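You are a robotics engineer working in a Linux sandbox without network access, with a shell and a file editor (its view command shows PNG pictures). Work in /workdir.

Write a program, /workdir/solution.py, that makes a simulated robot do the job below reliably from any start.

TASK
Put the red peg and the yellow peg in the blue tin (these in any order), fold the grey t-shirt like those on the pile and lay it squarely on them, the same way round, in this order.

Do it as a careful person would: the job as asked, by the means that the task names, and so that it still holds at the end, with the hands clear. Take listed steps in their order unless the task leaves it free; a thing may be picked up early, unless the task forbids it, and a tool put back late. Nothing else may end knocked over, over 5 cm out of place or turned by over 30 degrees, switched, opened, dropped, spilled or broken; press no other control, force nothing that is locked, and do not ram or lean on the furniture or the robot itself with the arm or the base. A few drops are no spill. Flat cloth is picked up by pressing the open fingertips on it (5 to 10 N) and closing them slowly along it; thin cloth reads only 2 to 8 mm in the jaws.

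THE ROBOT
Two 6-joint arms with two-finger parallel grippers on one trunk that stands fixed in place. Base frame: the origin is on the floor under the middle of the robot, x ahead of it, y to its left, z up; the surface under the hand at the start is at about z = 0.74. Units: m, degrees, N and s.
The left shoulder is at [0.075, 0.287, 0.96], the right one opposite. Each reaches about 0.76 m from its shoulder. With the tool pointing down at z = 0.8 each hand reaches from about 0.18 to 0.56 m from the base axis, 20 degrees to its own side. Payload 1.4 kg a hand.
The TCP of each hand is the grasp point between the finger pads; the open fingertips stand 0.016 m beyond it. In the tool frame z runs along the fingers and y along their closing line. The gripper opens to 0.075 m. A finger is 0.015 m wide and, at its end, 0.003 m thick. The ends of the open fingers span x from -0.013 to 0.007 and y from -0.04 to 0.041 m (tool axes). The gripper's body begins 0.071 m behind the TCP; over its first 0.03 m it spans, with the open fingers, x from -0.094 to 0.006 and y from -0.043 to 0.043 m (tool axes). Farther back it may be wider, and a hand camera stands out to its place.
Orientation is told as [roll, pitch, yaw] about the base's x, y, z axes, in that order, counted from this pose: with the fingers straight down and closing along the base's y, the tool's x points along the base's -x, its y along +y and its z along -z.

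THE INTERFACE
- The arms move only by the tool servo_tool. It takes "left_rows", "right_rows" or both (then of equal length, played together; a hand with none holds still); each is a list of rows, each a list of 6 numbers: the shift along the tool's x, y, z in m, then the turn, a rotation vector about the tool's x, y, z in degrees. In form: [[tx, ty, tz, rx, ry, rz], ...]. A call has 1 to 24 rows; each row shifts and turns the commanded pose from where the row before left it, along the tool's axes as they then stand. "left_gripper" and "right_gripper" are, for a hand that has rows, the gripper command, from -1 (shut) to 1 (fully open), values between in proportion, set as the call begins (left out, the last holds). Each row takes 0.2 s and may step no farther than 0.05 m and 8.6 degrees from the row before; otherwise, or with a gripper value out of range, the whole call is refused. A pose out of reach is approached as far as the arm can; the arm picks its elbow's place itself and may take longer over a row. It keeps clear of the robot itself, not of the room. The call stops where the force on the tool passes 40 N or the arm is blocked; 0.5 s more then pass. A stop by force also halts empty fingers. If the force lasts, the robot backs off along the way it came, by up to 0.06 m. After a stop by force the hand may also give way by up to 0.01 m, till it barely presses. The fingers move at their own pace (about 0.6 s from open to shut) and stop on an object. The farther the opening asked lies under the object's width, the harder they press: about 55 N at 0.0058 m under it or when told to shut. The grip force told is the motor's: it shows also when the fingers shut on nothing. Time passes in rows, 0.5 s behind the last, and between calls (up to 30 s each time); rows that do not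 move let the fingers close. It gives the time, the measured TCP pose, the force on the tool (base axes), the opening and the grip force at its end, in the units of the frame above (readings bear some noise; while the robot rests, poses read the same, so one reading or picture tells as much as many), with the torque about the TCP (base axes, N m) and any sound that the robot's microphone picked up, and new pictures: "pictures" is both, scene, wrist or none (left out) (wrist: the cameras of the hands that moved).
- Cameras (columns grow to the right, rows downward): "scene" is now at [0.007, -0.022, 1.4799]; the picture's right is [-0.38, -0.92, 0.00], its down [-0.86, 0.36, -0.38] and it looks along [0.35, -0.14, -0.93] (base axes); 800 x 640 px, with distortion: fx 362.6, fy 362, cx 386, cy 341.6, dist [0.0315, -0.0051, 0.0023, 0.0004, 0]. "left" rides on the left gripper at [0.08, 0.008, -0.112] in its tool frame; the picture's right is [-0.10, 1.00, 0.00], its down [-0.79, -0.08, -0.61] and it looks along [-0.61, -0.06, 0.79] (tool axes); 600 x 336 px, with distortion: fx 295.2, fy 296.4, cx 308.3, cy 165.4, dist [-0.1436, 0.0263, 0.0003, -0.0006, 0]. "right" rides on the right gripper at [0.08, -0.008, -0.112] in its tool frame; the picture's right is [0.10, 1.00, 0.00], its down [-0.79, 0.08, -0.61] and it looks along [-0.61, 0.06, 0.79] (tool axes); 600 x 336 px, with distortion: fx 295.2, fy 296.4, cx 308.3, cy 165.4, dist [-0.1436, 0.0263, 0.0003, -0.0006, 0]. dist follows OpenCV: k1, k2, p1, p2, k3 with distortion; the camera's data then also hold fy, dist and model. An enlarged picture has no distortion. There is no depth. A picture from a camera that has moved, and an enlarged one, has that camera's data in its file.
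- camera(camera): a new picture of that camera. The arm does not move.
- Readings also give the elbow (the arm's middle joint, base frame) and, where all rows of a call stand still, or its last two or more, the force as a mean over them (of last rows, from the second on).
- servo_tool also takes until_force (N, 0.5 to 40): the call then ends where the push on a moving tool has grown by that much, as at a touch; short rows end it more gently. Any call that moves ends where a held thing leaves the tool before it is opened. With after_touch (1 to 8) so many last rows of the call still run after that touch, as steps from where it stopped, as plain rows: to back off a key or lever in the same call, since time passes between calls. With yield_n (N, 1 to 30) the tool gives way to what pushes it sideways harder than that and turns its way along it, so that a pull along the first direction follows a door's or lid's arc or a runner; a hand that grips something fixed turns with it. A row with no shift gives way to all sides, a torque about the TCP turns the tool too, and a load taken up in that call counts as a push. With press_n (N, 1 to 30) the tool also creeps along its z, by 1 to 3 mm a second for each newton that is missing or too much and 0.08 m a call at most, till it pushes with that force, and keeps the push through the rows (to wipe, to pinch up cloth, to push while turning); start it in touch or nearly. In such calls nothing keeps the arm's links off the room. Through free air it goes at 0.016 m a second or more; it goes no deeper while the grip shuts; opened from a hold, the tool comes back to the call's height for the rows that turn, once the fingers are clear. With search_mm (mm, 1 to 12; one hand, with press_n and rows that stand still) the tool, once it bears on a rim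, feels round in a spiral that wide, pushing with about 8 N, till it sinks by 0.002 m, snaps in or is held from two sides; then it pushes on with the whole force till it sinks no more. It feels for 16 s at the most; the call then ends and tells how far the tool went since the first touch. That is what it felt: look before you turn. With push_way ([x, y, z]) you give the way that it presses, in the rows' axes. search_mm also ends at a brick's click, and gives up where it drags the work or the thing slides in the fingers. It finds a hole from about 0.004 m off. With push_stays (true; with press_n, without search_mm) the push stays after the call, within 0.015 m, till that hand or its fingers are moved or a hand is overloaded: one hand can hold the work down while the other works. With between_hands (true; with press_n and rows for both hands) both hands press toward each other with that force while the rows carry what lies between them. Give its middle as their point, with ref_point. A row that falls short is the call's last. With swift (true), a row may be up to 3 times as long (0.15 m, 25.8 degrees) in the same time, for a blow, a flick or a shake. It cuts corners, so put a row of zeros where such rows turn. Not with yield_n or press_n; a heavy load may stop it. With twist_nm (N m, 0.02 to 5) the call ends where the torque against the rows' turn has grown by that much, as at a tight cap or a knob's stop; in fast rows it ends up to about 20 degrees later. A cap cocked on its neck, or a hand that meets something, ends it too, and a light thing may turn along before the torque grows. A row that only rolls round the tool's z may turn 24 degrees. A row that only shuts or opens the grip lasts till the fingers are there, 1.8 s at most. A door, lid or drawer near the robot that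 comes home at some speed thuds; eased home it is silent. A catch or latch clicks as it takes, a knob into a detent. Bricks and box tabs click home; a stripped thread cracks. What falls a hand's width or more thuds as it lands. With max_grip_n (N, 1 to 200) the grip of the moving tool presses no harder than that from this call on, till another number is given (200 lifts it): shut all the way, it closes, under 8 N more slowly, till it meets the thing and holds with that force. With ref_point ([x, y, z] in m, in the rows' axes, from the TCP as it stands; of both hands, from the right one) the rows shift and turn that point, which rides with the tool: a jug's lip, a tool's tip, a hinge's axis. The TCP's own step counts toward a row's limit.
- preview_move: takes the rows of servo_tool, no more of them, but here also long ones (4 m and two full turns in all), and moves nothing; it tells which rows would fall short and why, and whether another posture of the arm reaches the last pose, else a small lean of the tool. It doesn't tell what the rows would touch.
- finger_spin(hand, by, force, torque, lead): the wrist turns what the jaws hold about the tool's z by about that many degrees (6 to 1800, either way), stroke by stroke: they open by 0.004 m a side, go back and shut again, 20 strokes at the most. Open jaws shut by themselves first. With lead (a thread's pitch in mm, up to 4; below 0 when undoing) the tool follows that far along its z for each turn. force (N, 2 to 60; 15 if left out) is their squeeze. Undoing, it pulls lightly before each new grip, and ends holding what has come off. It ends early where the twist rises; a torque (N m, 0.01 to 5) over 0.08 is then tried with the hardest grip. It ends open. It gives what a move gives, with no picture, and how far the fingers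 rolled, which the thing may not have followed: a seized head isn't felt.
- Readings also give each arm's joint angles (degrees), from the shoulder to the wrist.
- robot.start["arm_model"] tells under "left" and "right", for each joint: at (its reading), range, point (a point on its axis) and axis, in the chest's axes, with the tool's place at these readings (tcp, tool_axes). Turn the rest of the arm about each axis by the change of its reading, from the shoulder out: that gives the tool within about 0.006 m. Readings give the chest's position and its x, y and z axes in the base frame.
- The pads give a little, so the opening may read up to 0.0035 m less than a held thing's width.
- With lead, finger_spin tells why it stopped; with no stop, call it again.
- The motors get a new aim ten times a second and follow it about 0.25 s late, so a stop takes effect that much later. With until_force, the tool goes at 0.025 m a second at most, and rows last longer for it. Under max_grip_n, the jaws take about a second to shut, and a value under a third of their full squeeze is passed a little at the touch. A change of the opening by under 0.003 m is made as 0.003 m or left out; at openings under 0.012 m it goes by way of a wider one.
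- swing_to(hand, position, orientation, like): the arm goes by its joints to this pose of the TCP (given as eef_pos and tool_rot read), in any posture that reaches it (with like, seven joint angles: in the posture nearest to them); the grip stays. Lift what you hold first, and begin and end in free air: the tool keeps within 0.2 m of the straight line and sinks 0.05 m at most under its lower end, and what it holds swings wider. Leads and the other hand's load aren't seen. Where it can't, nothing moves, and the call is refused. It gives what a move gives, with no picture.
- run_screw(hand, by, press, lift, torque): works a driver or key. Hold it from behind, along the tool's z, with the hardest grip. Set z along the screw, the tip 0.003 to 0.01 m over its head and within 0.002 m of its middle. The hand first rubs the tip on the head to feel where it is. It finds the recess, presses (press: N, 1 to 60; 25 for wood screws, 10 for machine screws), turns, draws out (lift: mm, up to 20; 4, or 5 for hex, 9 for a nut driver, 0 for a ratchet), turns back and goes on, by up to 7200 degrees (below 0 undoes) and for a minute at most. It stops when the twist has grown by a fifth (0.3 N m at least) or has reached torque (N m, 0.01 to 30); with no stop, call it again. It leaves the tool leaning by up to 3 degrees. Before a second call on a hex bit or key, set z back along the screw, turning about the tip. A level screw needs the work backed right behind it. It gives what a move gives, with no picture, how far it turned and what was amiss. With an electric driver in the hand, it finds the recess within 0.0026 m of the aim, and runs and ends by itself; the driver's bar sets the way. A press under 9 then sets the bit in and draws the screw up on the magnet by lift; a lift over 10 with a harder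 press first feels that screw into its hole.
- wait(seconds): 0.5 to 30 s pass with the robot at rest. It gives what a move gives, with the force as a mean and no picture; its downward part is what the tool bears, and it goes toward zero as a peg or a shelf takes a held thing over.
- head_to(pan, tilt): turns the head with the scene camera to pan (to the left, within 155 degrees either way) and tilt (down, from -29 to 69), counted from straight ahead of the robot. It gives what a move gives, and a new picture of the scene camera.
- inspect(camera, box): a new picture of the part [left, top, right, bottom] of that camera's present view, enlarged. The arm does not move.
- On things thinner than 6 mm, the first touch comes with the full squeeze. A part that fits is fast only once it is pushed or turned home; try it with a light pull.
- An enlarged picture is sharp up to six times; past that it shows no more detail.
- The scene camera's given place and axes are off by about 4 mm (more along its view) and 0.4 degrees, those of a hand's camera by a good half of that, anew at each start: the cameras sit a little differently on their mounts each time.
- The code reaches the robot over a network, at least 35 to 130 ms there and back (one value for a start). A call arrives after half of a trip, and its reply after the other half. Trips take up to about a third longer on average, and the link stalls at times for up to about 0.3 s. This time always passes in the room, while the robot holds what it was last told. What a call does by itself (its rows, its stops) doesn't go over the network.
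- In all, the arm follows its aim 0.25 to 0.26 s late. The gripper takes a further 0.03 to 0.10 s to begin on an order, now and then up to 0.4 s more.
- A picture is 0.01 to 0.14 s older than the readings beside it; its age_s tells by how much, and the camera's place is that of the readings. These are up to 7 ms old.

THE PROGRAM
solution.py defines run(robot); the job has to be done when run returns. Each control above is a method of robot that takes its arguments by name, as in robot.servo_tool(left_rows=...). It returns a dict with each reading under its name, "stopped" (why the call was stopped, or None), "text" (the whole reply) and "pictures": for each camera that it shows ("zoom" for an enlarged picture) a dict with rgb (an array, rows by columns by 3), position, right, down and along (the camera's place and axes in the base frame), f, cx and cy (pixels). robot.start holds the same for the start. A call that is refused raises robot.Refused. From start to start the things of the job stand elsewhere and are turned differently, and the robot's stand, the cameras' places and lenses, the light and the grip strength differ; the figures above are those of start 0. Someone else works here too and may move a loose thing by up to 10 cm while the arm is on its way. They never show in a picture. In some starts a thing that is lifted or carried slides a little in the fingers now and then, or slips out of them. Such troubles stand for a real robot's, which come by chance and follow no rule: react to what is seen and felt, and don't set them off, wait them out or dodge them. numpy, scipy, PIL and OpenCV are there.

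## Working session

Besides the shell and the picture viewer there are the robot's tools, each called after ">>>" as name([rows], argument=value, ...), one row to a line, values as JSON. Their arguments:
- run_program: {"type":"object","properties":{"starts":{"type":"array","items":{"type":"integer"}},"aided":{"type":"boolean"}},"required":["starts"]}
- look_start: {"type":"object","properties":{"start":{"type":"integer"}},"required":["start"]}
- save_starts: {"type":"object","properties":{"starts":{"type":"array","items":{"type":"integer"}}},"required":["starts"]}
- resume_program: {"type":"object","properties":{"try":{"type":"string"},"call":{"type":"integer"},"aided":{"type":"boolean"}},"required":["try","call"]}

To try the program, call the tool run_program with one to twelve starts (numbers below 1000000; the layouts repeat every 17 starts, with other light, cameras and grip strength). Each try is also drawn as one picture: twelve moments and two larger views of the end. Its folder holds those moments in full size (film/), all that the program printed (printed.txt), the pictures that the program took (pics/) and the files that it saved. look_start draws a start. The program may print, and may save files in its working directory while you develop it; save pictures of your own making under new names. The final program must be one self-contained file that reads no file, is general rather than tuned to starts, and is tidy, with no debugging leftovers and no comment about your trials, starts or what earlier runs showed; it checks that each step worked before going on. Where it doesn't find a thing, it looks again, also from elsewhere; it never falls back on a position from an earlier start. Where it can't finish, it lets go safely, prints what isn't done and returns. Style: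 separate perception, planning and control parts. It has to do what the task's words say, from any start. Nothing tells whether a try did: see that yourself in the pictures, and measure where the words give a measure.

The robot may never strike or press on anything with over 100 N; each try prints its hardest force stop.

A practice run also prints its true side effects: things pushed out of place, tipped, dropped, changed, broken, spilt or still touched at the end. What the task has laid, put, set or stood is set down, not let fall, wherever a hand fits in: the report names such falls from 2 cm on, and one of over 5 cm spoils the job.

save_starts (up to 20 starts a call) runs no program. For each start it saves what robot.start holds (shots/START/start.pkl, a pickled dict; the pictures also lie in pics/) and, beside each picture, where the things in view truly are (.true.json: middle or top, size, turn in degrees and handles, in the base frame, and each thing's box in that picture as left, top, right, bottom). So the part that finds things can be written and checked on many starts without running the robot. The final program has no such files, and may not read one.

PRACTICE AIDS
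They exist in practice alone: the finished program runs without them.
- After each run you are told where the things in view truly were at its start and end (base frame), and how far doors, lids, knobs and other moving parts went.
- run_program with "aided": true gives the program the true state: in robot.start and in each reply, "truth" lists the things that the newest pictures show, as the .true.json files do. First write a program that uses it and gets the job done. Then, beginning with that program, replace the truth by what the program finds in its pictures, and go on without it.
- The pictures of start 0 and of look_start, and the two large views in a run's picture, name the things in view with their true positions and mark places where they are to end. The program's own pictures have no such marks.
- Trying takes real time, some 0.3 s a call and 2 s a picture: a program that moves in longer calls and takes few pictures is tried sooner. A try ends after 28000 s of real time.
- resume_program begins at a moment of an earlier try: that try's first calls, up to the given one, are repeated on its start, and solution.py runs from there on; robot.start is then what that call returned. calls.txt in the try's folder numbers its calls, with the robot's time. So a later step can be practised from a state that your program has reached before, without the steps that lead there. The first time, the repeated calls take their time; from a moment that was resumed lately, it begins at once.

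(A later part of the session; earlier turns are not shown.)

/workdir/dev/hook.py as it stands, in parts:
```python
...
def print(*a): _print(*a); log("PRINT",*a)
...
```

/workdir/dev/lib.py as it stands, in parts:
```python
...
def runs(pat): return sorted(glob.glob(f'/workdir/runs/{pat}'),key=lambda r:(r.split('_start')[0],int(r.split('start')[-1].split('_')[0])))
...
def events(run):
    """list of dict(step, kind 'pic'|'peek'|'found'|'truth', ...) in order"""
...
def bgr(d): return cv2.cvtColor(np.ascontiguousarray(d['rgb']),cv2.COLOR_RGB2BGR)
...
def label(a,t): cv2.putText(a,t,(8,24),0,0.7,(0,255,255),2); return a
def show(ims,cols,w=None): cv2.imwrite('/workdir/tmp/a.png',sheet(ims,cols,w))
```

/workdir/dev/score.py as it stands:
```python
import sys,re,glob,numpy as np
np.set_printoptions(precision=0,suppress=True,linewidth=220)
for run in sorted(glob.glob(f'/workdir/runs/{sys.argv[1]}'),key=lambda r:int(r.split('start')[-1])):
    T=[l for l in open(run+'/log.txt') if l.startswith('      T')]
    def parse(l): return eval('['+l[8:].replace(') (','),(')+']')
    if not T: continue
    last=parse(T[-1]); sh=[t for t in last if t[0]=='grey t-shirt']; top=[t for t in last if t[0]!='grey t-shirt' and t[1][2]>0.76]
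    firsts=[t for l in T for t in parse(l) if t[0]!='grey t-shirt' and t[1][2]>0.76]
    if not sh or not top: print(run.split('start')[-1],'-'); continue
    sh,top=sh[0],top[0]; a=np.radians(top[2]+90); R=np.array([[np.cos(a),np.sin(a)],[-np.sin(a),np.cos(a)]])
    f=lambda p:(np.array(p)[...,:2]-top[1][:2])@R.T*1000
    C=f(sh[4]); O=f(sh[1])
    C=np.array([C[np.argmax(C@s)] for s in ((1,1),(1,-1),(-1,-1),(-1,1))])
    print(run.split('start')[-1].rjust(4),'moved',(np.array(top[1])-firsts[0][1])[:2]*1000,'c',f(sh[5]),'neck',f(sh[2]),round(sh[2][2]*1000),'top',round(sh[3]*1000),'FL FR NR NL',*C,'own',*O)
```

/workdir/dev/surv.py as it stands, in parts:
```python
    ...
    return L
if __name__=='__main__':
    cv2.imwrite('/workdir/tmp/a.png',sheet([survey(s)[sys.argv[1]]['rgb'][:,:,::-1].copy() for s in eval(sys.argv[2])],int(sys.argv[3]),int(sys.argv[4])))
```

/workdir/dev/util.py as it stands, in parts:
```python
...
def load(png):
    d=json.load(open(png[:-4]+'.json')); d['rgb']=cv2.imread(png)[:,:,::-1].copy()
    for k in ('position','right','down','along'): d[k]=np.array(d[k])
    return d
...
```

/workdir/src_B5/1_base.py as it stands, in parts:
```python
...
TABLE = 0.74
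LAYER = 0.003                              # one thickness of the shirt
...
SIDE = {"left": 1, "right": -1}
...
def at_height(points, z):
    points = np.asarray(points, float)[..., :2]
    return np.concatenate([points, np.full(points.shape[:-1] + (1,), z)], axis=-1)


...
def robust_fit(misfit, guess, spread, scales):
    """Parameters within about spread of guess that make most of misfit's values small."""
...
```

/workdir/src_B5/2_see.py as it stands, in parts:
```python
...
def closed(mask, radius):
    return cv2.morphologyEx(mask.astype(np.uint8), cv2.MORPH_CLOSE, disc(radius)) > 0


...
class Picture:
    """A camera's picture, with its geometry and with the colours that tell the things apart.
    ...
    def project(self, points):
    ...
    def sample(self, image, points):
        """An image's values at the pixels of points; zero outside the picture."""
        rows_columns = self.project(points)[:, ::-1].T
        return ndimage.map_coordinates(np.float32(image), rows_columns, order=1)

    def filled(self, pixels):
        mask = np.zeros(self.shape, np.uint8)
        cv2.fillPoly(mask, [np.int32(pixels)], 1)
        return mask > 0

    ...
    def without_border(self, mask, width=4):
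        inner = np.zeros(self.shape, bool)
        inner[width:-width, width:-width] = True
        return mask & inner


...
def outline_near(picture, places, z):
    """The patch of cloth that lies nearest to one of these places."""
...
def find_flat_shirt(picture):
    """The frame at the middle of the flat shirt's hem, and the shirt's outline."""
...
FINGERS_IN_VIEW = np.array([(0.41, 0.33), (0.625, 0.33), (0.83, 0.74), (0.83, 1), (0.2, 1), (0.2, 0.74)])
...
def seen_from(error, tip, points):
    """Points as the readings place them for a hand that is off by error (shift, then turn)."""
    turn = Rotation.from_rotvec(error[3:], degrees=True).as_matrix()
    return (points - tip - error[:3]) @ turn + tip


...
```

View /workdir/tmp/a.png

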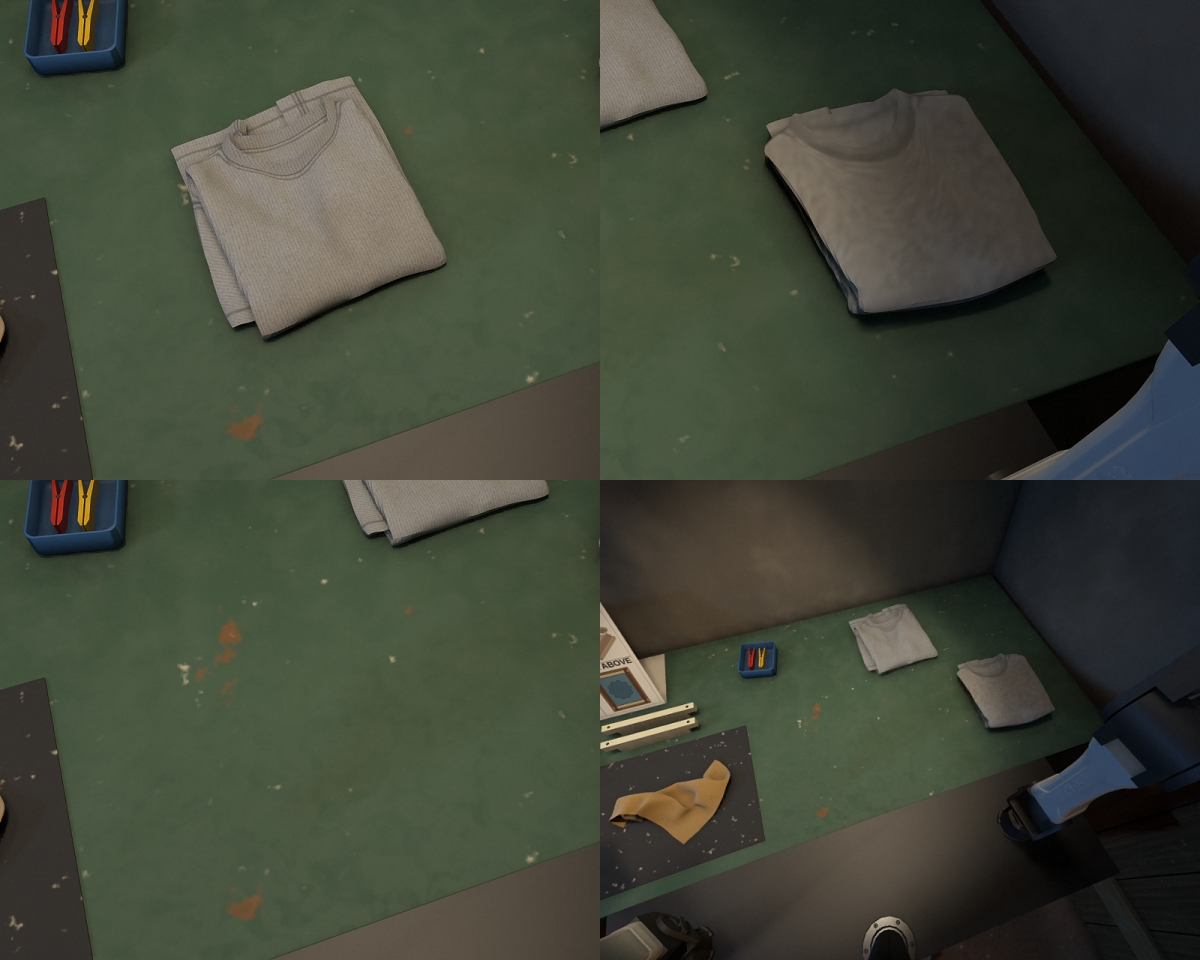

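```bash
cd /workdir && cat dev/holds.py; python dev/holds.py '044_start*'; python dev/holds.py '045_start*'; python dev/score.py '044_start*'; python dev/score.py '045_start*'
```

```text
exec(open('/workdir/dev/lib.py').read())
import collections
T=collections.defaultdict(list)
for pat in sys.argv[1:]:
  for r in runs(pat):
    step=None; fit=None; cur=None; n=0; rec={}
    for l in open(r+'/log.txt'):
        if l.startswith('=='): step=l.split()[1]; rec={}
        m=re.search(r'pic:(left|right)',l)
        if m: cur=m[1][0]; fit=np.zeros(3); n=0; prevP=False
        m=re.search(r'> fit \[([^\]]*)\] \[([^\]]*)\]',l)
        if m: fit=np.array(m[2].split(),float)
        ms=re.findall(r' ([lr])(\d+) \[([^\]]*)\] \[([^\]]*)\] F\[[^\]]*\] w([\d.]+) g(\d+)',l)
        if step in('2','3','4','7') and len(ms)==1 and ms[0][0]==cur:
            h,k,p,a,w,g=ms[0]; a=np.array(a.split(),float)
            if prevP and ' P' not in l and k=='1' and float(w)<12:
                roll=a[2]+fit[:2]@direction(a[0]); n+=1
                rec[h]=[r.split('/')[-1].replace('_start',':')+"'"*(n-1),roll,float(w),float(w)]; T[step+h].append(rec[h])
            prevP=l.rstrip().endswith(' P')
        elif ms and rec:
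            for h,k,p,a,w,g in ms:
                if h in rec and float(w)<12 and len(rec)==(1 if step=='7' else 2): rec[h][3]=float(w)
for k in sorted(T): print(k,' '.join(f"{n[1:]}|{ro:+.1f}|{w}{'>'+str(e) if abs(e-w)>0.3 else ''}" for n,ro,w,e in sorted(T[k],key=lambda t:t[1])),'\n')
2l 44:7|-4.2|3.2>2.9 44:36|-3.9|2.8 44:4|-3.5|2.0 44:24|-3.3|3.2 44:2|-3.0|2.1 44:12|-2.5|1.6 44:17|-2.1|1.6 44:0|-2.1|2.6 44:22|-1.9|2.3 44:39|-1.7|2.6 44:5|-1.6|3.0>2.5 44:8|-1.2|3.0 

2r 44:17|-4.2|3.8 44:24|-4.1|4.3>2.8 44:8|-3.7|2.5>2.1 44:5|-3.6|3.5>3.0 44:0|-3.3|4.0>3.5 44:39|-2.8|3.2>2.9 44:2|-2.8|2.8 44:4|-2.4|4.1>3.5 44:36|-1.8|2.2 44:22|-1.5|2.0 44:7|-0.7|4.0 44:12|-0.0|4.1 

3l 44:24|-1.2|1.9 44:0|-1.1|2.5 44:17|-0.6|3.2>2.2 44:7|+0.1|3.6>3.3 44:36|+0.2|3.4 44:12|+1.3|2.9>1.9 44:2|+1.6|3.8 44:4|+1.9|2.3 44:8|+3.1|3.0 44:39|+3.2|2.6>2.2 44:5|+3.2|3.5 44:22|+3.3|3.5 

3r 44:24|-1.0|2.2>1.9 44:36|-0.7|2.2 44:22|+0.0|2.0 44:2|+0.2|3.8 44:8|+0.2|2.5 44:5|+1.2|2.0 44:7|+1.9|3.2>2.9 44:39|+2.0|3.4 44:17|+2.1|2.6 44:12|+2.3|0.6 44:4|+2.7|2.6>1.7 44:0|+3.0|2.9 44:12'|+4.3|1.6 

4l 44:8|-3.5|3.8 44:4'|-3.5|2.6 44:39|-3.0|3.4 44:7|-2.9|3.9>2.4 44:36|-2.8|2.8>1.4 44:24|-2.4|3.7>1.9 44:5|-2.4|4.0>2.2 44:22|-2.2|1.7 44:2|-2.2|3.5>2.1 44:17'|-1.9|1.6 44:4|-1.8|0.0 44:12|+0.0|3.7 44:0|+0.1|1.6 44:17|+1.0|0.0 

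4r 44:7|+1.2|3.9 44:36|+1.4|3.6>3.1 44:8|+2.3|1.7 44:39|+2.6|2.9>2.4 44:4|+3.0|3.5 44:2|+3.4|0.0 44:12|+3.5|2.2 44:5|+4.1|4.3 44:17|+4.5|3.8>2.2 44:0|+4.9|1.8 44:22|+4.9|4.9 44:24|+5.7|4.0 44:2'|+6.4|3.8 

7r 44:0|+10.3|6.0 44:4|+10.4|7.0 44:8|+10.7|6.8 44:12|+10.8|6.9 44:7|+11.0|6.7 44:2|+11.2|6.3 44:17|+11.4|6.4 44:36|+11.6|6.7 44:22|+11.9|4.9 44:5|+11.9|7.0 44:39|+12.2|6.2 44:24|+12.2|6.2 

2l 45:7|-5.4|3.2>1.9 45:4|-5.2|2.6>2.3 45:24|-4.6|2.6 45:36|-4.5|3.9 45:5|-4.3|3.7 45:22|-3.5|2.6 45:39|-2.7|2.4 45:0|-2.0|3.3>2.1 45:2|-1.9|3.2>1.8 45:12|-1.9|2.5 45:8|-1.9|3.0 45:17|-1.8|1.9 

2r 45:0|-4.2|4.0>2.5 45:17|-3.8|3.8 45:5|-3.8|3.5>3.0 45:36|-3.2|2.5 45:8|-3.1|2.3 45:39|-2.7|3.5>2.2 45:4|-2.4|4.3 45:7|-1.9|3.2>2.7 45:2|-1.0|2.4 45:22|-0.9|3.8 45:12|-0.8|4.4>4.1 45:24|-0.5|2.2 

3l 45:17|-1.3|3.5>1.9 45:0|-0.5|2.3 45:24|-0.1|2.9 45:7|+0.3|3.4 45:2|+0.7|3.2 45:36|+0.7|4.2>3.9 45:12|+0.8|2.1 45:39|+1.5|4.2 45:4|+1.8|2.3 45:22|+2.0|3.5 45:5|+2.0|4.0 45:8|+3.4|1.7 

3r 45:8|+0.5|3.4 45:4|+0.8|4.1 45:24|+1.1|3.8>2.2 45:12|+1.3|1.1 45:7|+1.5|3.6 45:36|+1.5|2.8 45:39|+1.7|3.4 45:2|+1.7|2.1>1.8 45:5|+2.6|2.0 45:0|+3.1|1.8 45:22|+3.3|2.0 45:17|+4.9|2.6 

4l 45:36|-4.3|4.2>3.9 45:4|-4.0|5.5 45:39|-3.9|1.8 45:8|-3.7|3.6 45:24|-3.4|3.8 45:7|-3.3|4.0 45:5|-3.0|1.8 45:4|-3.0|1.7>0.0 45:22|-2.4|2.9 45:17'|-1.9|0.0 45:0'|-1.6|3.6 45:2|-1.2|1.8 45:17|+1.0|0.0 45:12|+1.1|3.9 45:0|+1.4|0.0 45:17''|+4.0|2.6 

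4r 45:4|+1.3|3.8 45:36|+2.5|3.9 45:7|+2.6|2.7>2.4 45:12|+2.8|2.0 45:8|+2.9|4.2>2.1 45:4|+3.0|0.0 45:39|+3.0|1.8 45:4'|+3.1|1.2>0.0 45:22|+3.6|4.1>0.6 45:24|+3.9|4.2 45:17|+4.0|3.2>1.9 45:0|+4.6|2.2>1.9 45:2|+5.0|2.8>1.0 45:5|+5.2|3.7 

7r 45:12|+9.6|0.9 45:0|+10.3|5.8 45:5|+11.0|6.3 45:17|+11.1|6.4 45:24|+11.2|7.2 45:8|+11.7|5.1 45:7|+11.7|6.1 45:22|+11.9|6.1 45:36|+12.0|6.7 45:39|+12.5|6.1 

   0 moved [0. 0.] c [-8. 14.] neck [102.  22.] 788 top 815 FL FR NR NL [120. 116.] [121. -90.] [-105.  -86.] [-108.  116.] own [117.  52.] [117. -27.] [-14. -88.] [-26.  98.]
   2 moved [0. 0.] c [-4.  8.] neck [98. -8.] 791 top 818 FL FR NR NL [133.  83.] [ 114. -109.] [-107.  -78.] [-101.  116.] own [110.  -3.] [115. -45.] [-11.  30.] [-0.  6.]
   4 moved [0. 0.] c [-10.   5.] neck [98. -2.] 788 top 821 FL FR NR NL [119. 112.] [ 121. -100.] [-111.  -91.] [-116.   98.] own [117.  43.] [113. -38.] [-19.  -1.] [-35. 124.]
   5 moved [0. 0.] c [1. 1.] neck [104. -30.] 789 top 817 FL FR NR NL [135.  68.] [ 105. -118.] [-109.  -74.] [-85. 113.] own [111. -15.] [113. -58.] [22. 44.] [40. 99.]
   7 moved [0. 0.] c [-7. 18.] neck [96.  3.] 787 top 819 FL FR NR NL [123.  96.] [111. -98.] [-106.  -77.] [-104.  114.] own [105.  26.] [112. -30.] [ 2. 29.] [ 36. 103.]
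   8 moved [0. 0.] c [-2. 12.] neck [104.  10.] 793 top 823 FL FR NR NL [135.  99.] [ 115. -111.] [-102.  -77.] [-103.  115.] own [117.  23.] [117. -59.] [12. 12.] [-24. 116.]
  12 moved [0. 0.] c [-11.  -6.] neck [ 98. -27.] 787 top 826 FL FR NR NL [124.  97.] [ 113. -110.] [-114.  -91.] [-107.   96.] own [119.  36.] [107. -45.] [ -0. -55.] [-39.  96.]
  17 moved [0. 0.] c [0. 0.] neck [114.  -6.] 788 top 820 FL FR NR NL [141.  83.] [ 112. -116.] [-100.  -86.] [-98. 106.] own [134.  21.] [120. -55.] [-57. -19.] [-21.  45.]
  22 moved [0. 0.] c [-2. 13.] neck [114.  -3.] 791 top 816 FL FR NR NL [135.  93.] [ 115. -106.] [-96. -77.] [-101.  110.] own [122.  18.] [123. -36.] [-50.  30.] [-29.  28.]
  24 moved [0. 0.] c [-9. 10.] neck [98. -1.] 788 top 817 FL FR NR NL [133.  87.] [ 107. -116.] [-113.  -82.] [-106.  110.] own [116.  12.] [112. -55.] [-7. 58.] [-15.  43.]
  36 moved [0. 0.] c [7. 4.] neck [106. -10.] 793 top 825 FL FR NR NL [146.  72.] [ 119. -111.] [-101.  -72.] [-76. 114.] own [125.  -9.] [125. -53.] [-1. 25.] [27.  8.]
  39 moved [0. 0.] c [ 8. -4.] neck [107. -30.] 792 top 826 FL FR NR NL [152.  45.] [ 103. -124.] [-111.  -67.] [-49. 116.] own [120. -30.] [116. -72.] [16. 26.] [32. 93.]
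   0 moved [0. 0.] c [-3. 11.] neck [109.  -7.] 788 top 823 FL FR NR NL [119. 119.] [117. -90.] [-107.  -86.] [-105.  110.] own [110.  47.] [114. -27.] [-5. 27.] [-15.  37.]
   2 moved [0. 0.] c [275. 236.] neck [386. 238.] 748 top 771 FL FR NR NL [397. 352.] [433. 145.] [183. 123.] [163. 317.] own [404. 278.] [424. 210.] [244. 148.] [194. 342.]
   4 moved [0. 0.] c [158. 544.] neck [132. 563.] 745 top 815 FL FR NR NL [189. 670.] [259. 486.] [114. 440.] [107. 674.] own [119. 527.] [109. 622.] [172. 520.] [202. 488.]
   5 moved [0. 0.] c [-3.  7.] neck [ 95. -21.] 788 top 825 FL FR NR NL [138.  95.] [ 122. -104.] [-102.  -72.] [-100.  101.] own [132.  22.] [128. -46.] [-1. -5.] [-42.  41.]
   7 moved [0. 0.] c [-4. 23.] neck [102.  11.] 787 top 822 FL FR NR NL [120. 129.] [128. -74.] [-105.  -74.] [-107.  122.] own [119.  59.] [121. -12.] [-2. 39.] [ 13. 106.]
   8 moved [0. 0.] c [-7. 32.] neck [100.  46.] 788 top 820 FL FR NR NL [109. 132.] [130. -54.] [-96. -75.] [-123.  113.] own [113.  72.] [119.   9.] [-16.  31.] [-51. 126.]
  12 moved [0. 0.] c [-2. 39.] neck [107.  47.] 789 top 825 FL FR NR NL [ 91. 162.] [144. -19.] [-88. -81.] [-122.  108.] own [108. 123.] [128.  31.] [22. 43.] [13. 94.]
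  17 moved [0. 0.] c [-7.  8.] neck [96. 13.] 788 top 819 FL FR NR NL [128. 118.] [122. -94.] [-103.  -89.] [-112.  103.] own [129.  55.] [120. -31.] [-34. -78.] [-30.  91.]
  22 moved [0. 0.] c [3. 6.] neck [114. -12.] 788 top 819 FL FR NR NL [139. 102.] [ 122. -103.] [-102.  -80.] [-96. 108.] own [138.  39.] [131. -48.] [-21.  31.] [-11.  41.]
  24 moved [0. 0.] c [-10.  16.] neck [103.  25.] 788 top 819 FL FR NR NL [112. 126.] [126. -75.] [-95. -85.] [-124.   97.] own [116.  58.] [114.  -1.] [-12. -54.] [-59. 121.]
  36 moved [0. 0.] c [ 5. 16.] neck [109.  13.] 790 top 821 FL FR NR NL [140. 108.] [135. -84.] [-94. -74.] [-101.  101.] own [138.  32.] [138. -24.] [ 4. 50.] [2. 6.]
  39 moved [0. 0.] c [ 2. 10.] neck [104.  -3.] 789 top 821 FL FR NR NL [135. 113.] [124. -94.] [-99. -80.] [-96. 115.] own [137.  40.] [125. -34.] [ -5. -43.] [-13.  89.]
```

```bash
cd /workdir && awk '/^== 3/,/^== 4/' runs/045_start12/log.txt | cut -c1-220 | grep -v "^      d" | grep -v "^      T"; awk '/^== 3/,/^== 4/' runs/044_start4/log.txt | cut -c1-220 | grep -v "^      d" | grep -v "^      T"
```

```text
== 3 fold its right side in; after call 72; tin=Box([0.6517 0.2063],-24.2,[0.104 0.094]) shirt=Frame([0.2244 0.0411],-4.9) bundle=None pile=None
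 73  124.5 servo l24 [0.335 0.404 0.974] [11. 15.  1.] F[2. 1. 0.] w24.3 g0 r24 [ 0.199 -0.566  0.949] [-73.   6.   7.] F[ 1. -3.  1.] w24.1 g0 
 74  126.1 servo l5 [0.251 0.418 0.996] [21. 10.  0.] F[2. 1. 1.] w24.3 g0 r5 [ 0.076 -0.576  0.971] [-88.  10.  -1.] F[ 0. -2.  1.] w24.1 g0 
 75    0.0 inspe pic:zoom 
   > find_half_folded_shirt: (Frame([0.2215 0.0378],-4.4), Outline(area 0.1445), [0.1043 0.108 ])
 76  131.7 servo l23 [ 0.252 -0.128  0.786] [ -0. -15.   1.] F[-2.  3. -0.] w34.3 g0 
 77    0.0 camer pic:left 
   > fit [-13.   0.   0.] [-1.2  1.7 -2.6] 159 0.95
 78  133.1 servo l3 [ 0.246 -0.139  0.753] [  1. -10.   1.] F[ 2. -3. -0.] w34.3 g0 
 79  134.4 servo l4 [ 0.249 -0.138  0.745] [  1. -10.   1.] F[ 3. -4. 13.] w34.3 g0 P 
 80  135.4 servo l2 [ 0.249 -0.138  0.745] [  1. -10.   1.] F[ 2. -2. 10.] w34.3 g0 P 
 81  137.2 servo l1 [ 0.248 -0.136  0.745] [ 1. -9.  2.] F[ 3. -2. 10.] w9.9 g2 P 
 82  142.8 servo l1 [ 0.247 -0.135  0.745] [  1. -10.   2.] F[-1.  3.  7.] w2.1 g13 
 83  148.4 servo r24 [ 0.566 -0.253  0.785] [13. 20.  0.] F[-0.  0.  1.] w34.1 g0 
 84    0.0 camer pic:right 
   > fit [-1. -1. -1.] [-0.8  0.3  0.2] 128 0.57
 85  149.7 servo r3 [ 0.584 -0.255  0.756] [14. 23.  1.] F[ 2. -0. -0.] w34.1 g0 
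 86  150.7 servo r2 [ 0.585 -0.256  0.757] [14. 23.  1.] F[-4. -0.  1.] w34.1 g0 
 87  151.7 servo r2 [ 0.58  -0.256  0.754] [14. 22.  2.] F[-4. -0.  2.] w34.1 g0 
 88  153.1 servo r4 [ 0.575 -0.255  0.736] [14. 21.  2.] F[-4.  0.  6.] w34.1 g0 P 
 89  154.1 servo r2 [ 0.576 -0.254  0.736] [14. 21.  2.] F[-2. -0.  8.] w34.1 g1 P 
 90  155.1 servo r1 [ 0.578 -0.252  0.736] [14. 22.  2.] F[-4. -0.  8.] w12.2 g0 P 
 91  156.2 servo r1 [ 0.578 -0.252  0.736] [14. 22.  2.] F[ 0. -0. 10.] w1.1 g55 
 92  159.2 servo l11 [ 0.261 -0.167  0.77 ] [ -4.  -9. -28.] F[ 3. -3. -1.] w1.9 g12 r11 [ 0.591 -0.241  0.838] [ 6. 26. -1.] F[ 3.  0. -0.] w1.0 g54 
 93  160.0 servo l1 [ 0.262 -0.174  0.785] [ -5.  -9. -31.] F[ 2. -3. -2.] w1.9 g11 r1 [ 0.597 -0.244  0.847] [ 5. 28. -0.] F[-0.  0. -1.] w1.0 g54 
 94    0.0 inspe pic:zoom 
   > find_lifted_shirt: Frame([ 0.2136 -0.0212],-0.2)
   > dragged_spots: {'left': array([ 0.0324, -0.1553]), 'right': array([ 0.3806, -0.243 ])}
 95  164.3 servo l17 [ 0.259 -0.089  0.766] [ -6. -14. -42.] F[-1.  0.  1.] w1.9 g11 r17 [0.601 0.001 0.769] [28. 40. -1.] F[-0. -1.  1.] w1.0 g54 
 96  165.1 servo l1 [ 0.259 -0.088  0.764] [ -6. -14. -42.] F[-0.  0.  2.] w1.9 g10 r1 [0.598 0.007 0.763] [30. 41. -0.] F[-1. -1.  1.] w1.0 g54 
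 97    0.0 inspe pic:zoom 
   > find_held_fold: [0.115  0.0911]
 98  166.2 servo l2 [ 0.259 -0.064  0.763] [ -5. -15. -42.] F[ 1. -0.  2.] w1.9 g11 r2 [0.598 0.007 0.763] [30. 41.  0.] F[0. 0. 0.] w1.0 g54 
 99    0.0 inspe pic:zoom 
   > find_held_fold: [0.1065 0.0965]
100  167.3 servo l1 [ 0.259 -0.064  0.763] [ -5. -14. -43.] F[-1.  0.  2.] w23.9 g0 r1 [0.597 0.007 0.761] [30. 41.  0.] F[ 2.  1. -0.] w24.0 g0 
101  169.0 servo l5 [ 0.262 -0.05   0.825] [ -5. -14. -43.] F[-0.  0. -2.] w23.9 g0 r5 [0.6   0.043 0.824] [32. 42. -0.] F[ 0. -0. -1.] w24.0 g0 
== 4 fold its shoulders over; after call 101; tin=Box([0.6517 0.2063],-24.2,[0.104 0.094]) shirt=Frame([ 0.2136 -0.0212],-0.2) bundle=Box([ 0.4567 -0.0203],0.0,[0.477 0.206]) pile=None
== 3 fold its right side in; after call 71; tin=Box([0.6131 0.1646],-5.3,[0.104 0.094]) shirt=Frame([0.2321 0.0501],-11.3) bundle=None pile=None
 72  118.1 servo l24 [0.353 0.395 0.966] [ 8. 16.  0.] F[3. 1. 2.] w24.1 g0 r24 [ 0.233 -0.556  0.949] [-71.   6.  10.] F[ 0. -3.  0.] w23.5 g0 
 73  120.0 servo l6 [0.246 0.416 0.995] [21. 10.  0.] F[1. 2. 0.] w24.1 g0 r6 [ 0.075 -0.574  0.976] [-88.  11.  -0.] F[-0. -1. -1.] w23.5 g0 
 74    0.0 inspe pic:zoom 
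   > find_half_folded_shirt: (Frame([0.2278 0.0463],-10.3), Outline(area 0.1469), [0.1095 0.1081])
 75  125.5 servo l23 [ 0.244 -0.118  0.785] [ -6. -15.   1.] F[-3.  3. -0.] w33.9 g0 
 76    0.0 camer pic:left 
   > fit [-4. -3.  1.] [-0.1 -0.1  1.4] 165 1.0
 77  126.9 servo l3 [ 0.227 -0.128  0.756] [ -5. -15.   1.] F[-2.  4.  1.] w33.9 g0 
 78  128.3 servo l4 [ 0.225 -0.126  0.744] [ -5. -16.   1.] F[ 3. -3. 11.] w33.9 g0 P 
 79  129.3 servo l2 [ 0.225 -0.126  0.744] [ -5. -16.   1.] F[-0.  1.  8.] w33.9 g0 P 
 80  134.4 servo l1 [ 0.224 -0.123  0.745] [ -5. -17.   2.] F[ 3. -1.  9.] w12.2 g1 P 
 81  135.4 servo l1 [ 0.223 -0.122  0.745] [ -5. -17.   2.] F[ 3. -3. 10.] w2.3 g51 
 82  140.8 servo r23 [ 0.531 -0.277  0.783] [ 8. 20.  0.] F[0. 0. 1.] w33.6 g0 
 83    0.0 camer pic:right 
   > fit [-4. -0.  0.] [-0.3  0.1 -0.7] 132 0.73
 84  142.2 servo r3 [ 0.555 -0.284  0.756] [ 8. 23.  1.] F[-3.  1.  2.] w33.6 g0 
 85  143.2 servo r2 [ 0.554 -0.283  0.755] [ 8. 23.  1.] F[ 1. -1.  1.] w33.6 g0 
 86  144.3 servo r2 [ 0.55  -0.284  0.754] [ 8. 22.  2.] F[ 2.  0. -1.] w33.6 g0 
 87  145.7 servo r4 [ 0.546 -0.283  0.737] [ 8. 21.  2.] F[-3. -0. 10.] w33.6 g0 P 
 88  146.7 servo r2 [ 0.546 -0.282  0.737] [ 8. 21.  2.] F[-4. -1. 10.] w33.6 g0 P 
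 89  147.8 servo r1 [ 0.548 -0.279  0.738] [ 8. 22.  3.] F[-4.  1.  8.] w11.6 g0 P 
 90  153.4 servo r1 [ 0.549 -0.279  0.738] [ 8. 22.  3.] F[-3.  0.  7.] w2.6 g7 
 91  156.2 servo l10 [ 0.236 -0.13   0.767] [-12.  -9. -28.] F[ 2. -3. -1.] w2.3 g51 r10 [ 0.556 -0.256  0.84 ] [-1. 26. -1.] F[ 4.  1. -1.] w2.3 g5 
 92  157.1 servo l1 [ 0.236 -0.139  0.782] [-14.  -9. -32.] F[ 0. -1. -2.] w2.3 g51 r1 [ 0.563 -0.258  0.848] [-3. 28. -0.] F[ 1.  1. -2.] w2.3 g5 
 93    0.0 inspe pic:zoom 
   > find_lifted_shirt: Frame([0.2219 0.015 ],-8.2)
   > dragged_spots: {'left': array([ 0.0306, -0.1584]), 'right': array([ 0.3712, -0.2436])}
 94  161.5 servo l17 [ 0.249 -0.037  0.766] [-13. -13. -38.] F[-0. -1.  1.] w2.0 g51 r17 [ 0.605 -0.022  0.771] [20. 40. -1.] F[ 0. -0.  1.] w1.7 g52 
 95  162.4 servo l1 [ 0.248 -0.037  0.761] [-13. -12. -38.] F[1. 0. 0.] w2.0 g51 r1 [ 0.599 -0.015  0.765] [22. 40. -0.] F[0. 0. 1.] w1.7 g52 
 96    0.0 inspe pic:zoom 
   > find_held_fold: [0.102  0.1027]
 97  163.6 servo l1 [ 0.249 -0.038  0.761] [-14. -11. -39.] F[ 0. -2.  0.] w24.1 g0 r1 [ 0.599 -0.012  0.764] [22. 40.  0.] F[-4. -1.  1.] w23.8 g0 
 98  165.3 servo l5 [ 0.252 -0.026  0.824] [-13. -11. -39.] F[ 1. -0. -1.] w24.1 g0 r5 [0.607 0.022 0.825] [24. 42.  0.] F[ 1.  0. -2.] w23.8 g0 
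== 4 fold its shoulders over; after call 98; tin=Box([0.6131 0.1646],-5.3,[0.104 0.094]) shirt=Frame([0.2219 0.015 ],-8.2) bundle=Box([ 0.4587 -0.0164],-8.0,[0.477 0.206]) pile=None
```

```bash
cd /workdir && grep -h "> fit" runs/04[45]_start*/log.txt | awk '{print $NF}' | sort -n | head -40 | tr '\n' ' '; echo; for s in 12; do grep -B1 "> fit" runs/045_start$s/log.txt | grep -v "^--" | paste - - | cut -c1-150; done; python - <<'E'
exec(open('/workdir/dev/lib.py').read())
r=runs('045_start12')[0]; ev=events(r)
ims=[]
for e in ev:
    if e['cam']=='right':
        d=load(e['file']); p=Picture(d); a=bgr(d); b=a.copy(); b[~closed(p.table,2)]//=3; b[closed(p.table,2)]=(0,200,0)
        ims+=[label(a,e['step']),b]
show(ims[:8],2,600)
E
```

```text
0.0 0.03 0.03 0.04 0.06 0.12 0.12 0.45 0.47 0.47 0.49 0.56 0.57 0.57 0.57 0.6 0.61 0.62 0.62 0.62 0.67 0.67 0.67 0.68 0.69 0.72 0.72 0.72 0.73 0.73 0.73 0.74 0.75 0.76 0.76 0.77 0.77 0.77 0.77 0.78 
 49    0.0 camer pic:right 	   > fit [-12.   7.   1.] [1.2 0.9 3.3] 91 1.0
 57    0.0 camer pic:left 	   > fit [-2. -6. -3.] [ 0.1 -0.1 -1.6] 95 0.98
 77    0.0 camer pic:left 	   > fit [-13.   0.   0.] [-1.2  1.7 -2.6] 159 0.95
 84    0.0 camer pic:right 	   > fit [-1. -1. -1.] [-0.8  0.3  0.2] 128 0.57
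115    0.0 camer pic:left 	   > fit [-9. -6. -1.] [ 6.9 -1.7 -1.2] 97 0.76
123    0.0 camer pic:right 	   > fit [-1.  4. -0.] [-2.1 -1.5  1.3] 89 0.47
184    0.0 camer pic:right 	   > fit [-6. -1. -1.] [-0.2  0.4 -0. ] 26 0.12
```

View /workdir/tmp/a.png

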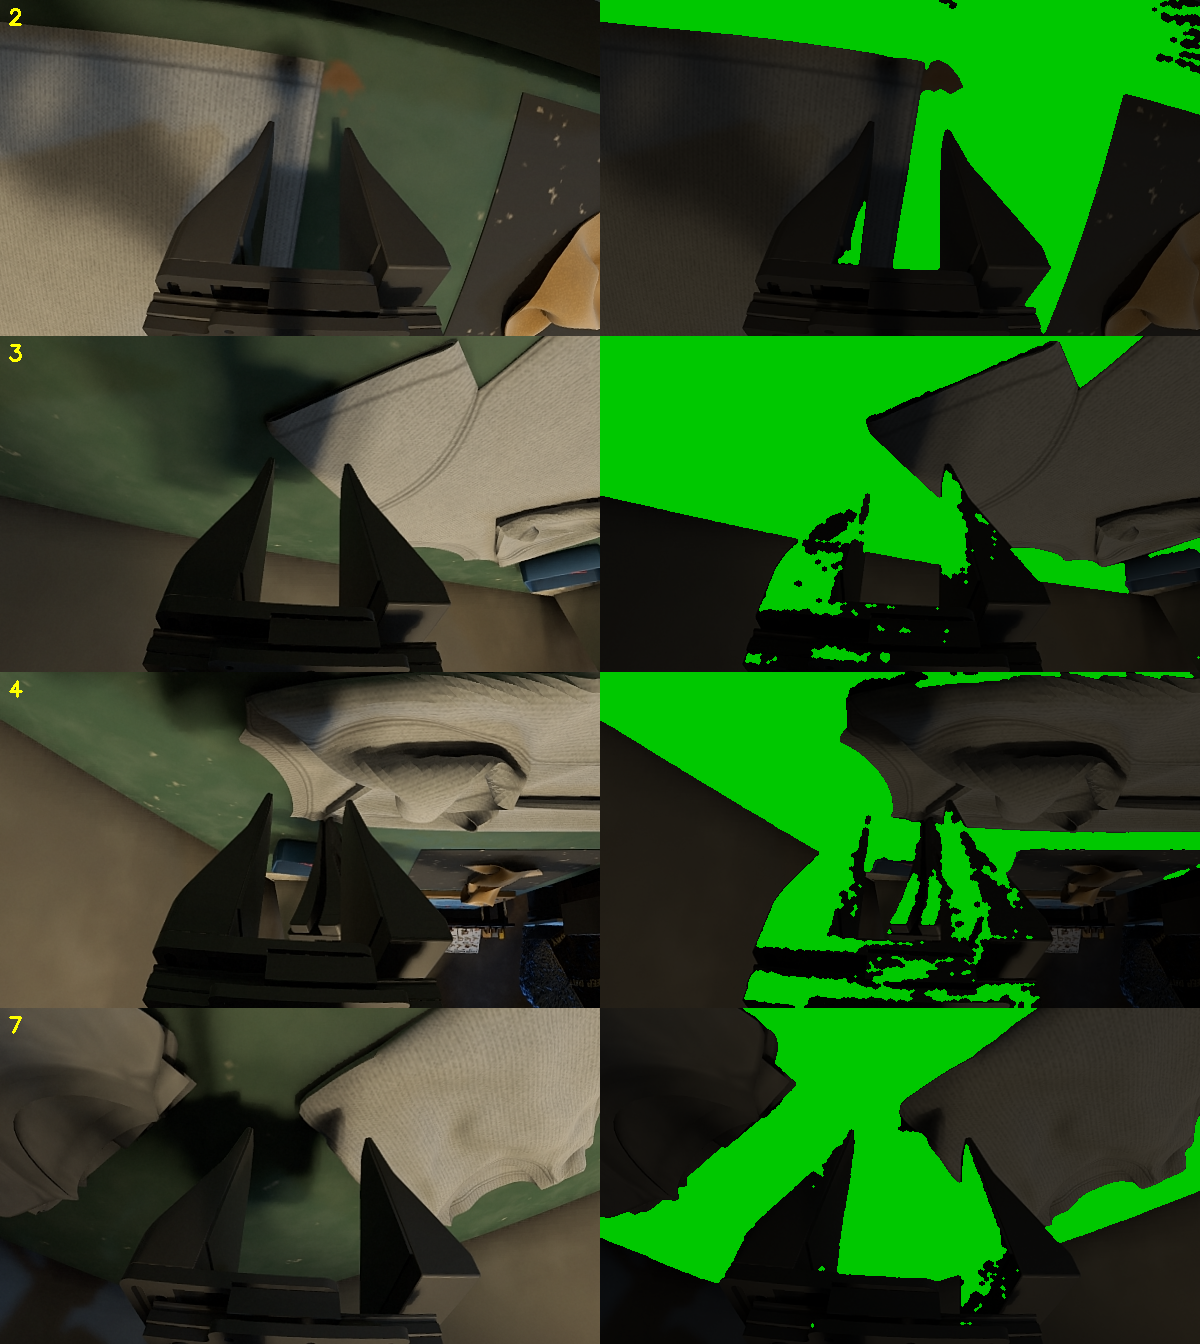

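```bash
cd /workdir && cat > dev/handcases.py <<'E'
exec(open('/workdir/dev/lib.py').read())
import pickle
from multiprocessing import Pool
def cases(r):
    out=[]; ev=events(r); scene=None; ol=None
    for e in ev:
        if e['cam'] in('zoom','scene') and e['found'] and e['step'] in '2347' and re.match('find_(flat|half|bundle)',e['found'][0]) and 'None' not in e['found'][0]: scene=e; ol=None
        if e['cam'] in SIDE and e['found'] and e['found'][0].startswith('fit') or (e['cam'] in SIDE and e['step'] in '234' and not e['peek']):
            if ol is None:
                p=Picture(load(scene['file']))
                if scene['step']=='2': ol=find_flat_shirt(p)[1]
                else:
                    z=TABLE+{'3':1,'4':2,'7':3}[scene['step']]*LAYER
                    c=np.array(re.search(r'\[([^\]]*)\]',scene['found'][0])[1].split(),float)+([0.25,0] if scene['step']=='3' else 0)
                    ol=outline_near(p,c,z)
            out.append(dict(name=r.split('/')[-1].replace('_start',':'),step=e['step'],hand=e['cam'],file=e['file'],tip=e['tips'][e['cam']],contour=ol.contour,edge=ol.edge,z=ol.z,scene=scene['file'],found=e['found']))
    return out
if __name__=='__main__':
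    R=[r for p in sys.argv[1:] for r in runs(p)]
    with Pool(4) as P: C=sum(P.map(cases,R),[])
    pickle.dump(C,open('/workdir/tmp/handcases.pkl','wb')); print(len(C))
E
nproc; python dev/handcases.py '044_start*' '045_start*'
cat > dev/handfit.py <<'E'
exec(open('/workdir/dev/lib.py').read())
import pickle
C=pickle.load(open('/workdir/tmp/handcases.pkl','rb'))
RAD={'2':0.4,'3':0.4,'4':0.25,'7':0.2}
def share(c): return float(c['found'][0].split()[-1]) if c['found'] else -1
def overlay(c,errs):
    d=load(c['file']); p=Picture(d); a=bgr(d)
    pts=at_height(c['edge'][np.linalg.norm(c['edge']-c['tip'][:2],axis=1)<RAD[c['step']]],c['z'])
    for e,col in zip(errs,((0,0,255),(0,255,255),(255,255,0))):
        for q in p.project(seen_from(np.array(e,float),c['tip'],pts)): cv2.circle(a,tuple(map(int,q)),1,col,-1)
    return label(a,f"{c['name']} {c['step']}{c['hand'][0]} {share(c)}")
def logged(c):
    if not c['found']: return np.zeros(6)
    m=re.search(r'fit \[([^\]]*)\] \[([^\]]*)\]',c['found'][0]); return np.r_[np.array(m[1].split(),float)/1000,np.array(m[2].split(),float)]
if __name__=='__main__':
    B=sorted(C,key=share)[:15]
    show([overlay(c,[np.zeros(6),logged(c)]) for c in B],3,500)
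E
python dev/handfit.py
```

```text
2
168
```

View /workdir/tmp/a.png

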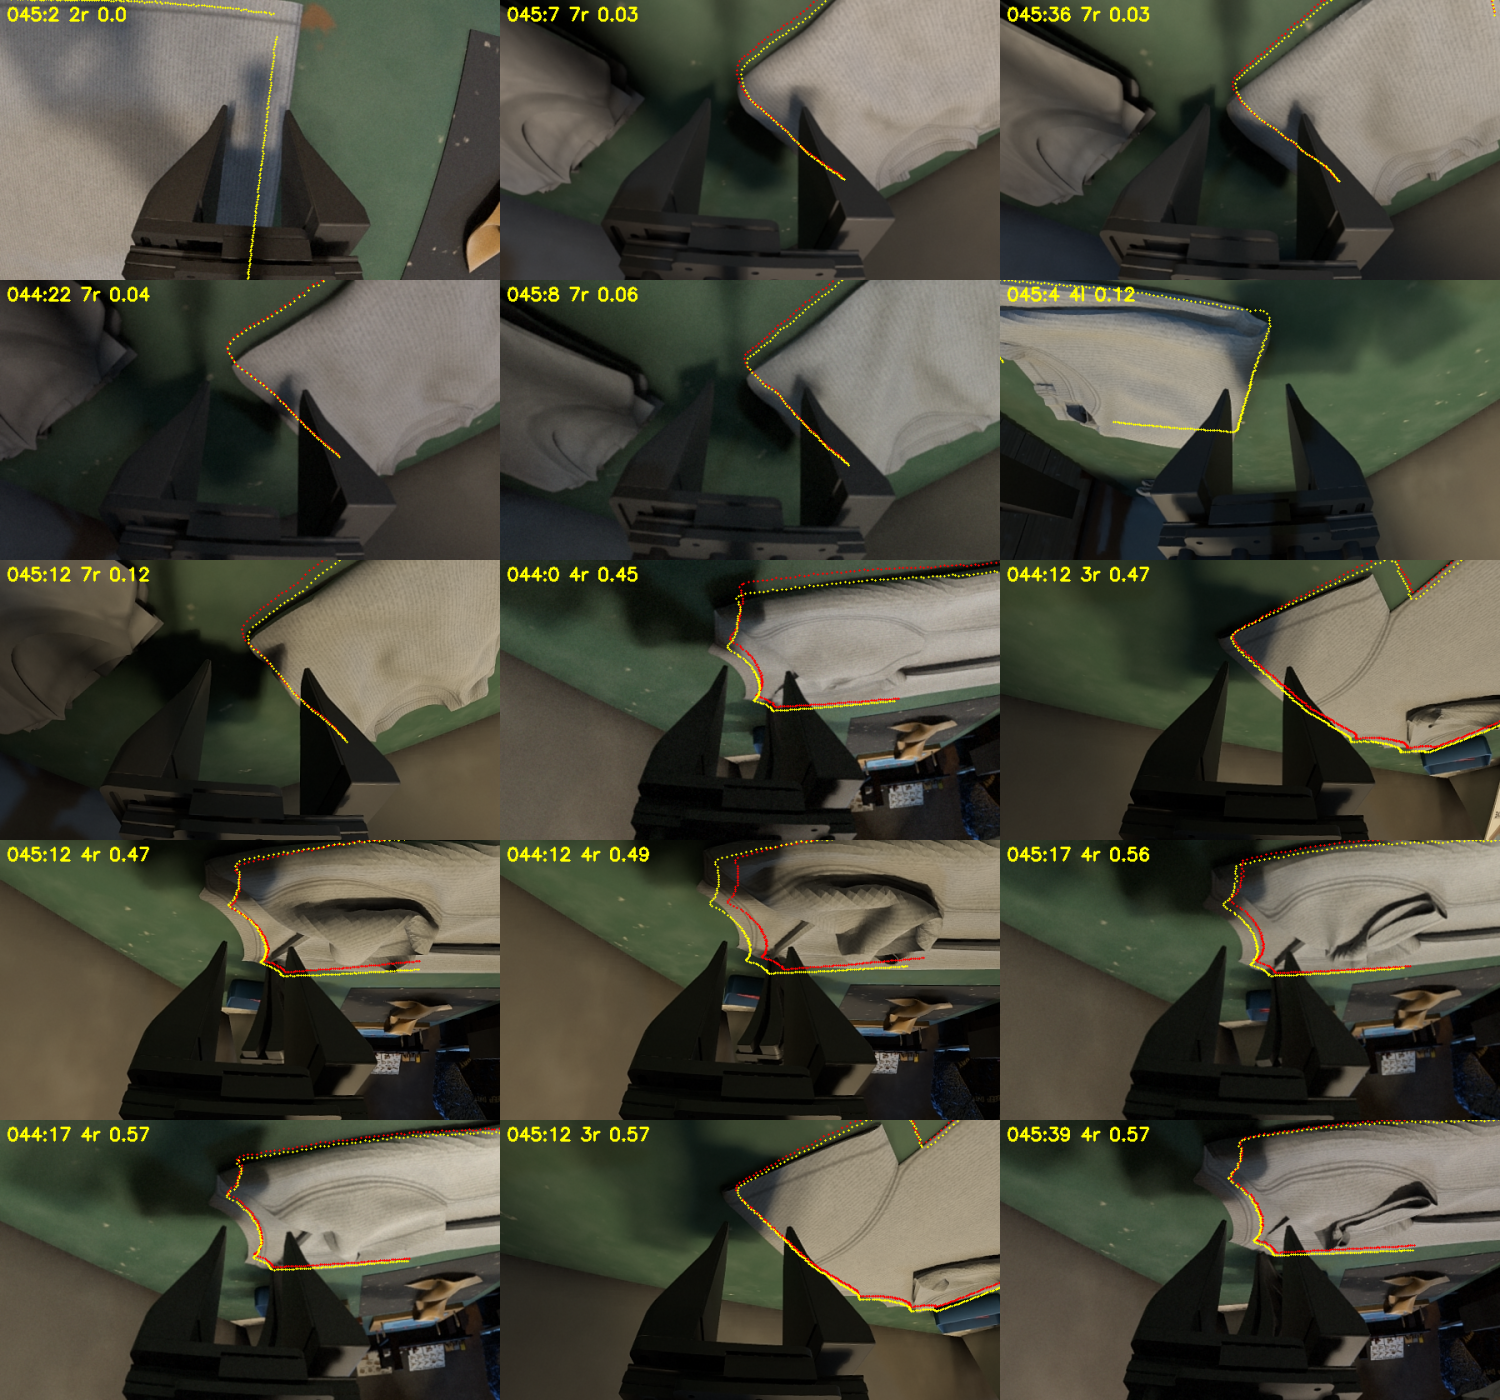

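```bash
cd /workdir && cat > dev/handfit2.py <<'E'
exec(open('/workdir/dev/handfit.py').read().split("if __name__")[0])
from multiprocessing import Pool
def refit(c,spread=[0.008]*3+[3.5]*3,scales=(50,20,10,5,2.5)):
    picture=Picture(load(c['file'])); tip=c['tip']
    near = np.linalg.norm(c['edge'] - tip[:2], axis=1) < RAD[c['step']]
    points = at_height(c['edge'][near], c['z'])
    table = np.uint8(closed(picture.table, 2))
    gaps = cv2.distanceTransform(table, cv2.DIST_L2, 5) - cv2.distanceTransform(1 - table, cv2.DIST_L2, 5)
    gaps = cv2.GaussianBlur(np.float64(gaps), (0, 0), 1.5)
    in_view = picture.without_border(~picture.filled(FINGERS_IN_VIEW * picture.shape[::-1]), 12)
    points = points[picture.sample(in_view, points) > 0.5]
    def misfit(error):
        pixels = picture.project(seen_from(error, tip, points))
        return ndimage.map_coordinates(gaps, pixels[:, ::-1].T, order=1, mode="nearest")
    error = robust_fit(misfit, np.zeros(6), spread, scales)
    return error,np.mean(np.abs(misfit(error)) < 4),len(points)
if __name__=='__main__':
    with Pool(2) as P: R=P.map(refit,C)
    pickle.dump(R,open('/workdir/tmp/handfit.pkl','wb'))
    import collections; T=collections.defaultdict(list)
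    for c,(e,s,n) in zip(C,R): T[c['step']+c['hand'][0]].append(np.r_[e[:3]*1000,e[3:],s,share(c),n,(e-logged(c))[:3]*1000])
    np.set_printoptions(precision=1)
    for k in sorted(T):
        a=np.array(T[k]); print(k,'mean',a[:,:6].mean(0),'sd',a[:,:6].std(0),'share new %.2f min %.2f old %.2f'%(a[:,6].mean(),a[:,6].min(),a[:,7].mean()),'n',a[:,8].min(),'change rms',np.sqrt((a[:,9:]**2).mean(0)))
    idx=sorted(range(len(C)),key=lambda i:share(C[i]))[:15]
    show([overlay(C[i],[np.zeros(6),R[i][0]]) for i in idx],3,500)
E
python dev/handfit2.py
```

```text
2l mean [ 1.6 -2.4 -2.9 -0.1  1.6 -0.2] sd [4.3 6.9 3.3 1.8 1.8 1.7] share new 0.98 min 0.88 old 0.98 n 91.0 change rms [1.9 0.5 1.7]
2r mean [ 3.1 -7.4 -0.9 -1.2 -0.5  0.5] sd [6.1 6.  2.6 1.3 0.9 1.7] share new 0.94 min 0.77 old 0.88 n 35.0 change rms [2.1 5.1 2.4]
3l mean [ 3.2  9.8 -3.4 -1.   0.7 -0.6] sd [7.5 9.6 2.9 1.9 1.5 1.8] share new 0.97 min 0.88 old 0.92 n 159.0 change rms [ 2.4 11.9  4.7]
3r mean [-4.5  3.4 -1.7 -2.1  2.1 -1.3] sd [6.3 4.8 2.9 1.1 2.3 1.6] share new 0.85 min 0.74 old 0.78 n 123.0 change rms [5.7 4.2 2.9]
4l mean [-4.5  1.7 -3.5  4.2 -0.2 -0.5] sd [5.1 6.2 5.2 1.3 2.5 2.1] share new 0.90 min 0.77 old 0.85 n 83.0 change rms [3.  3.8 2.9]
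4r mean [-16.7   1.8  -5.1  -1.5  -0.3   1.6] sd [6.4 6.3 3.1 1.6 2.1 1.4] share new 0.92 min 0.76 old 0.71 n 80.0 change rms [13.6  5.2  3.4]
7r mean [-4.9  3.8 -4.3  0.5  0.7  0.7] sd [3.1 4.5 2.8 1.1 0.5 1.7] share new 0.99 min 0.93 old 0.73 n 22.0 change rms [2.9 4.3 3.2]
```

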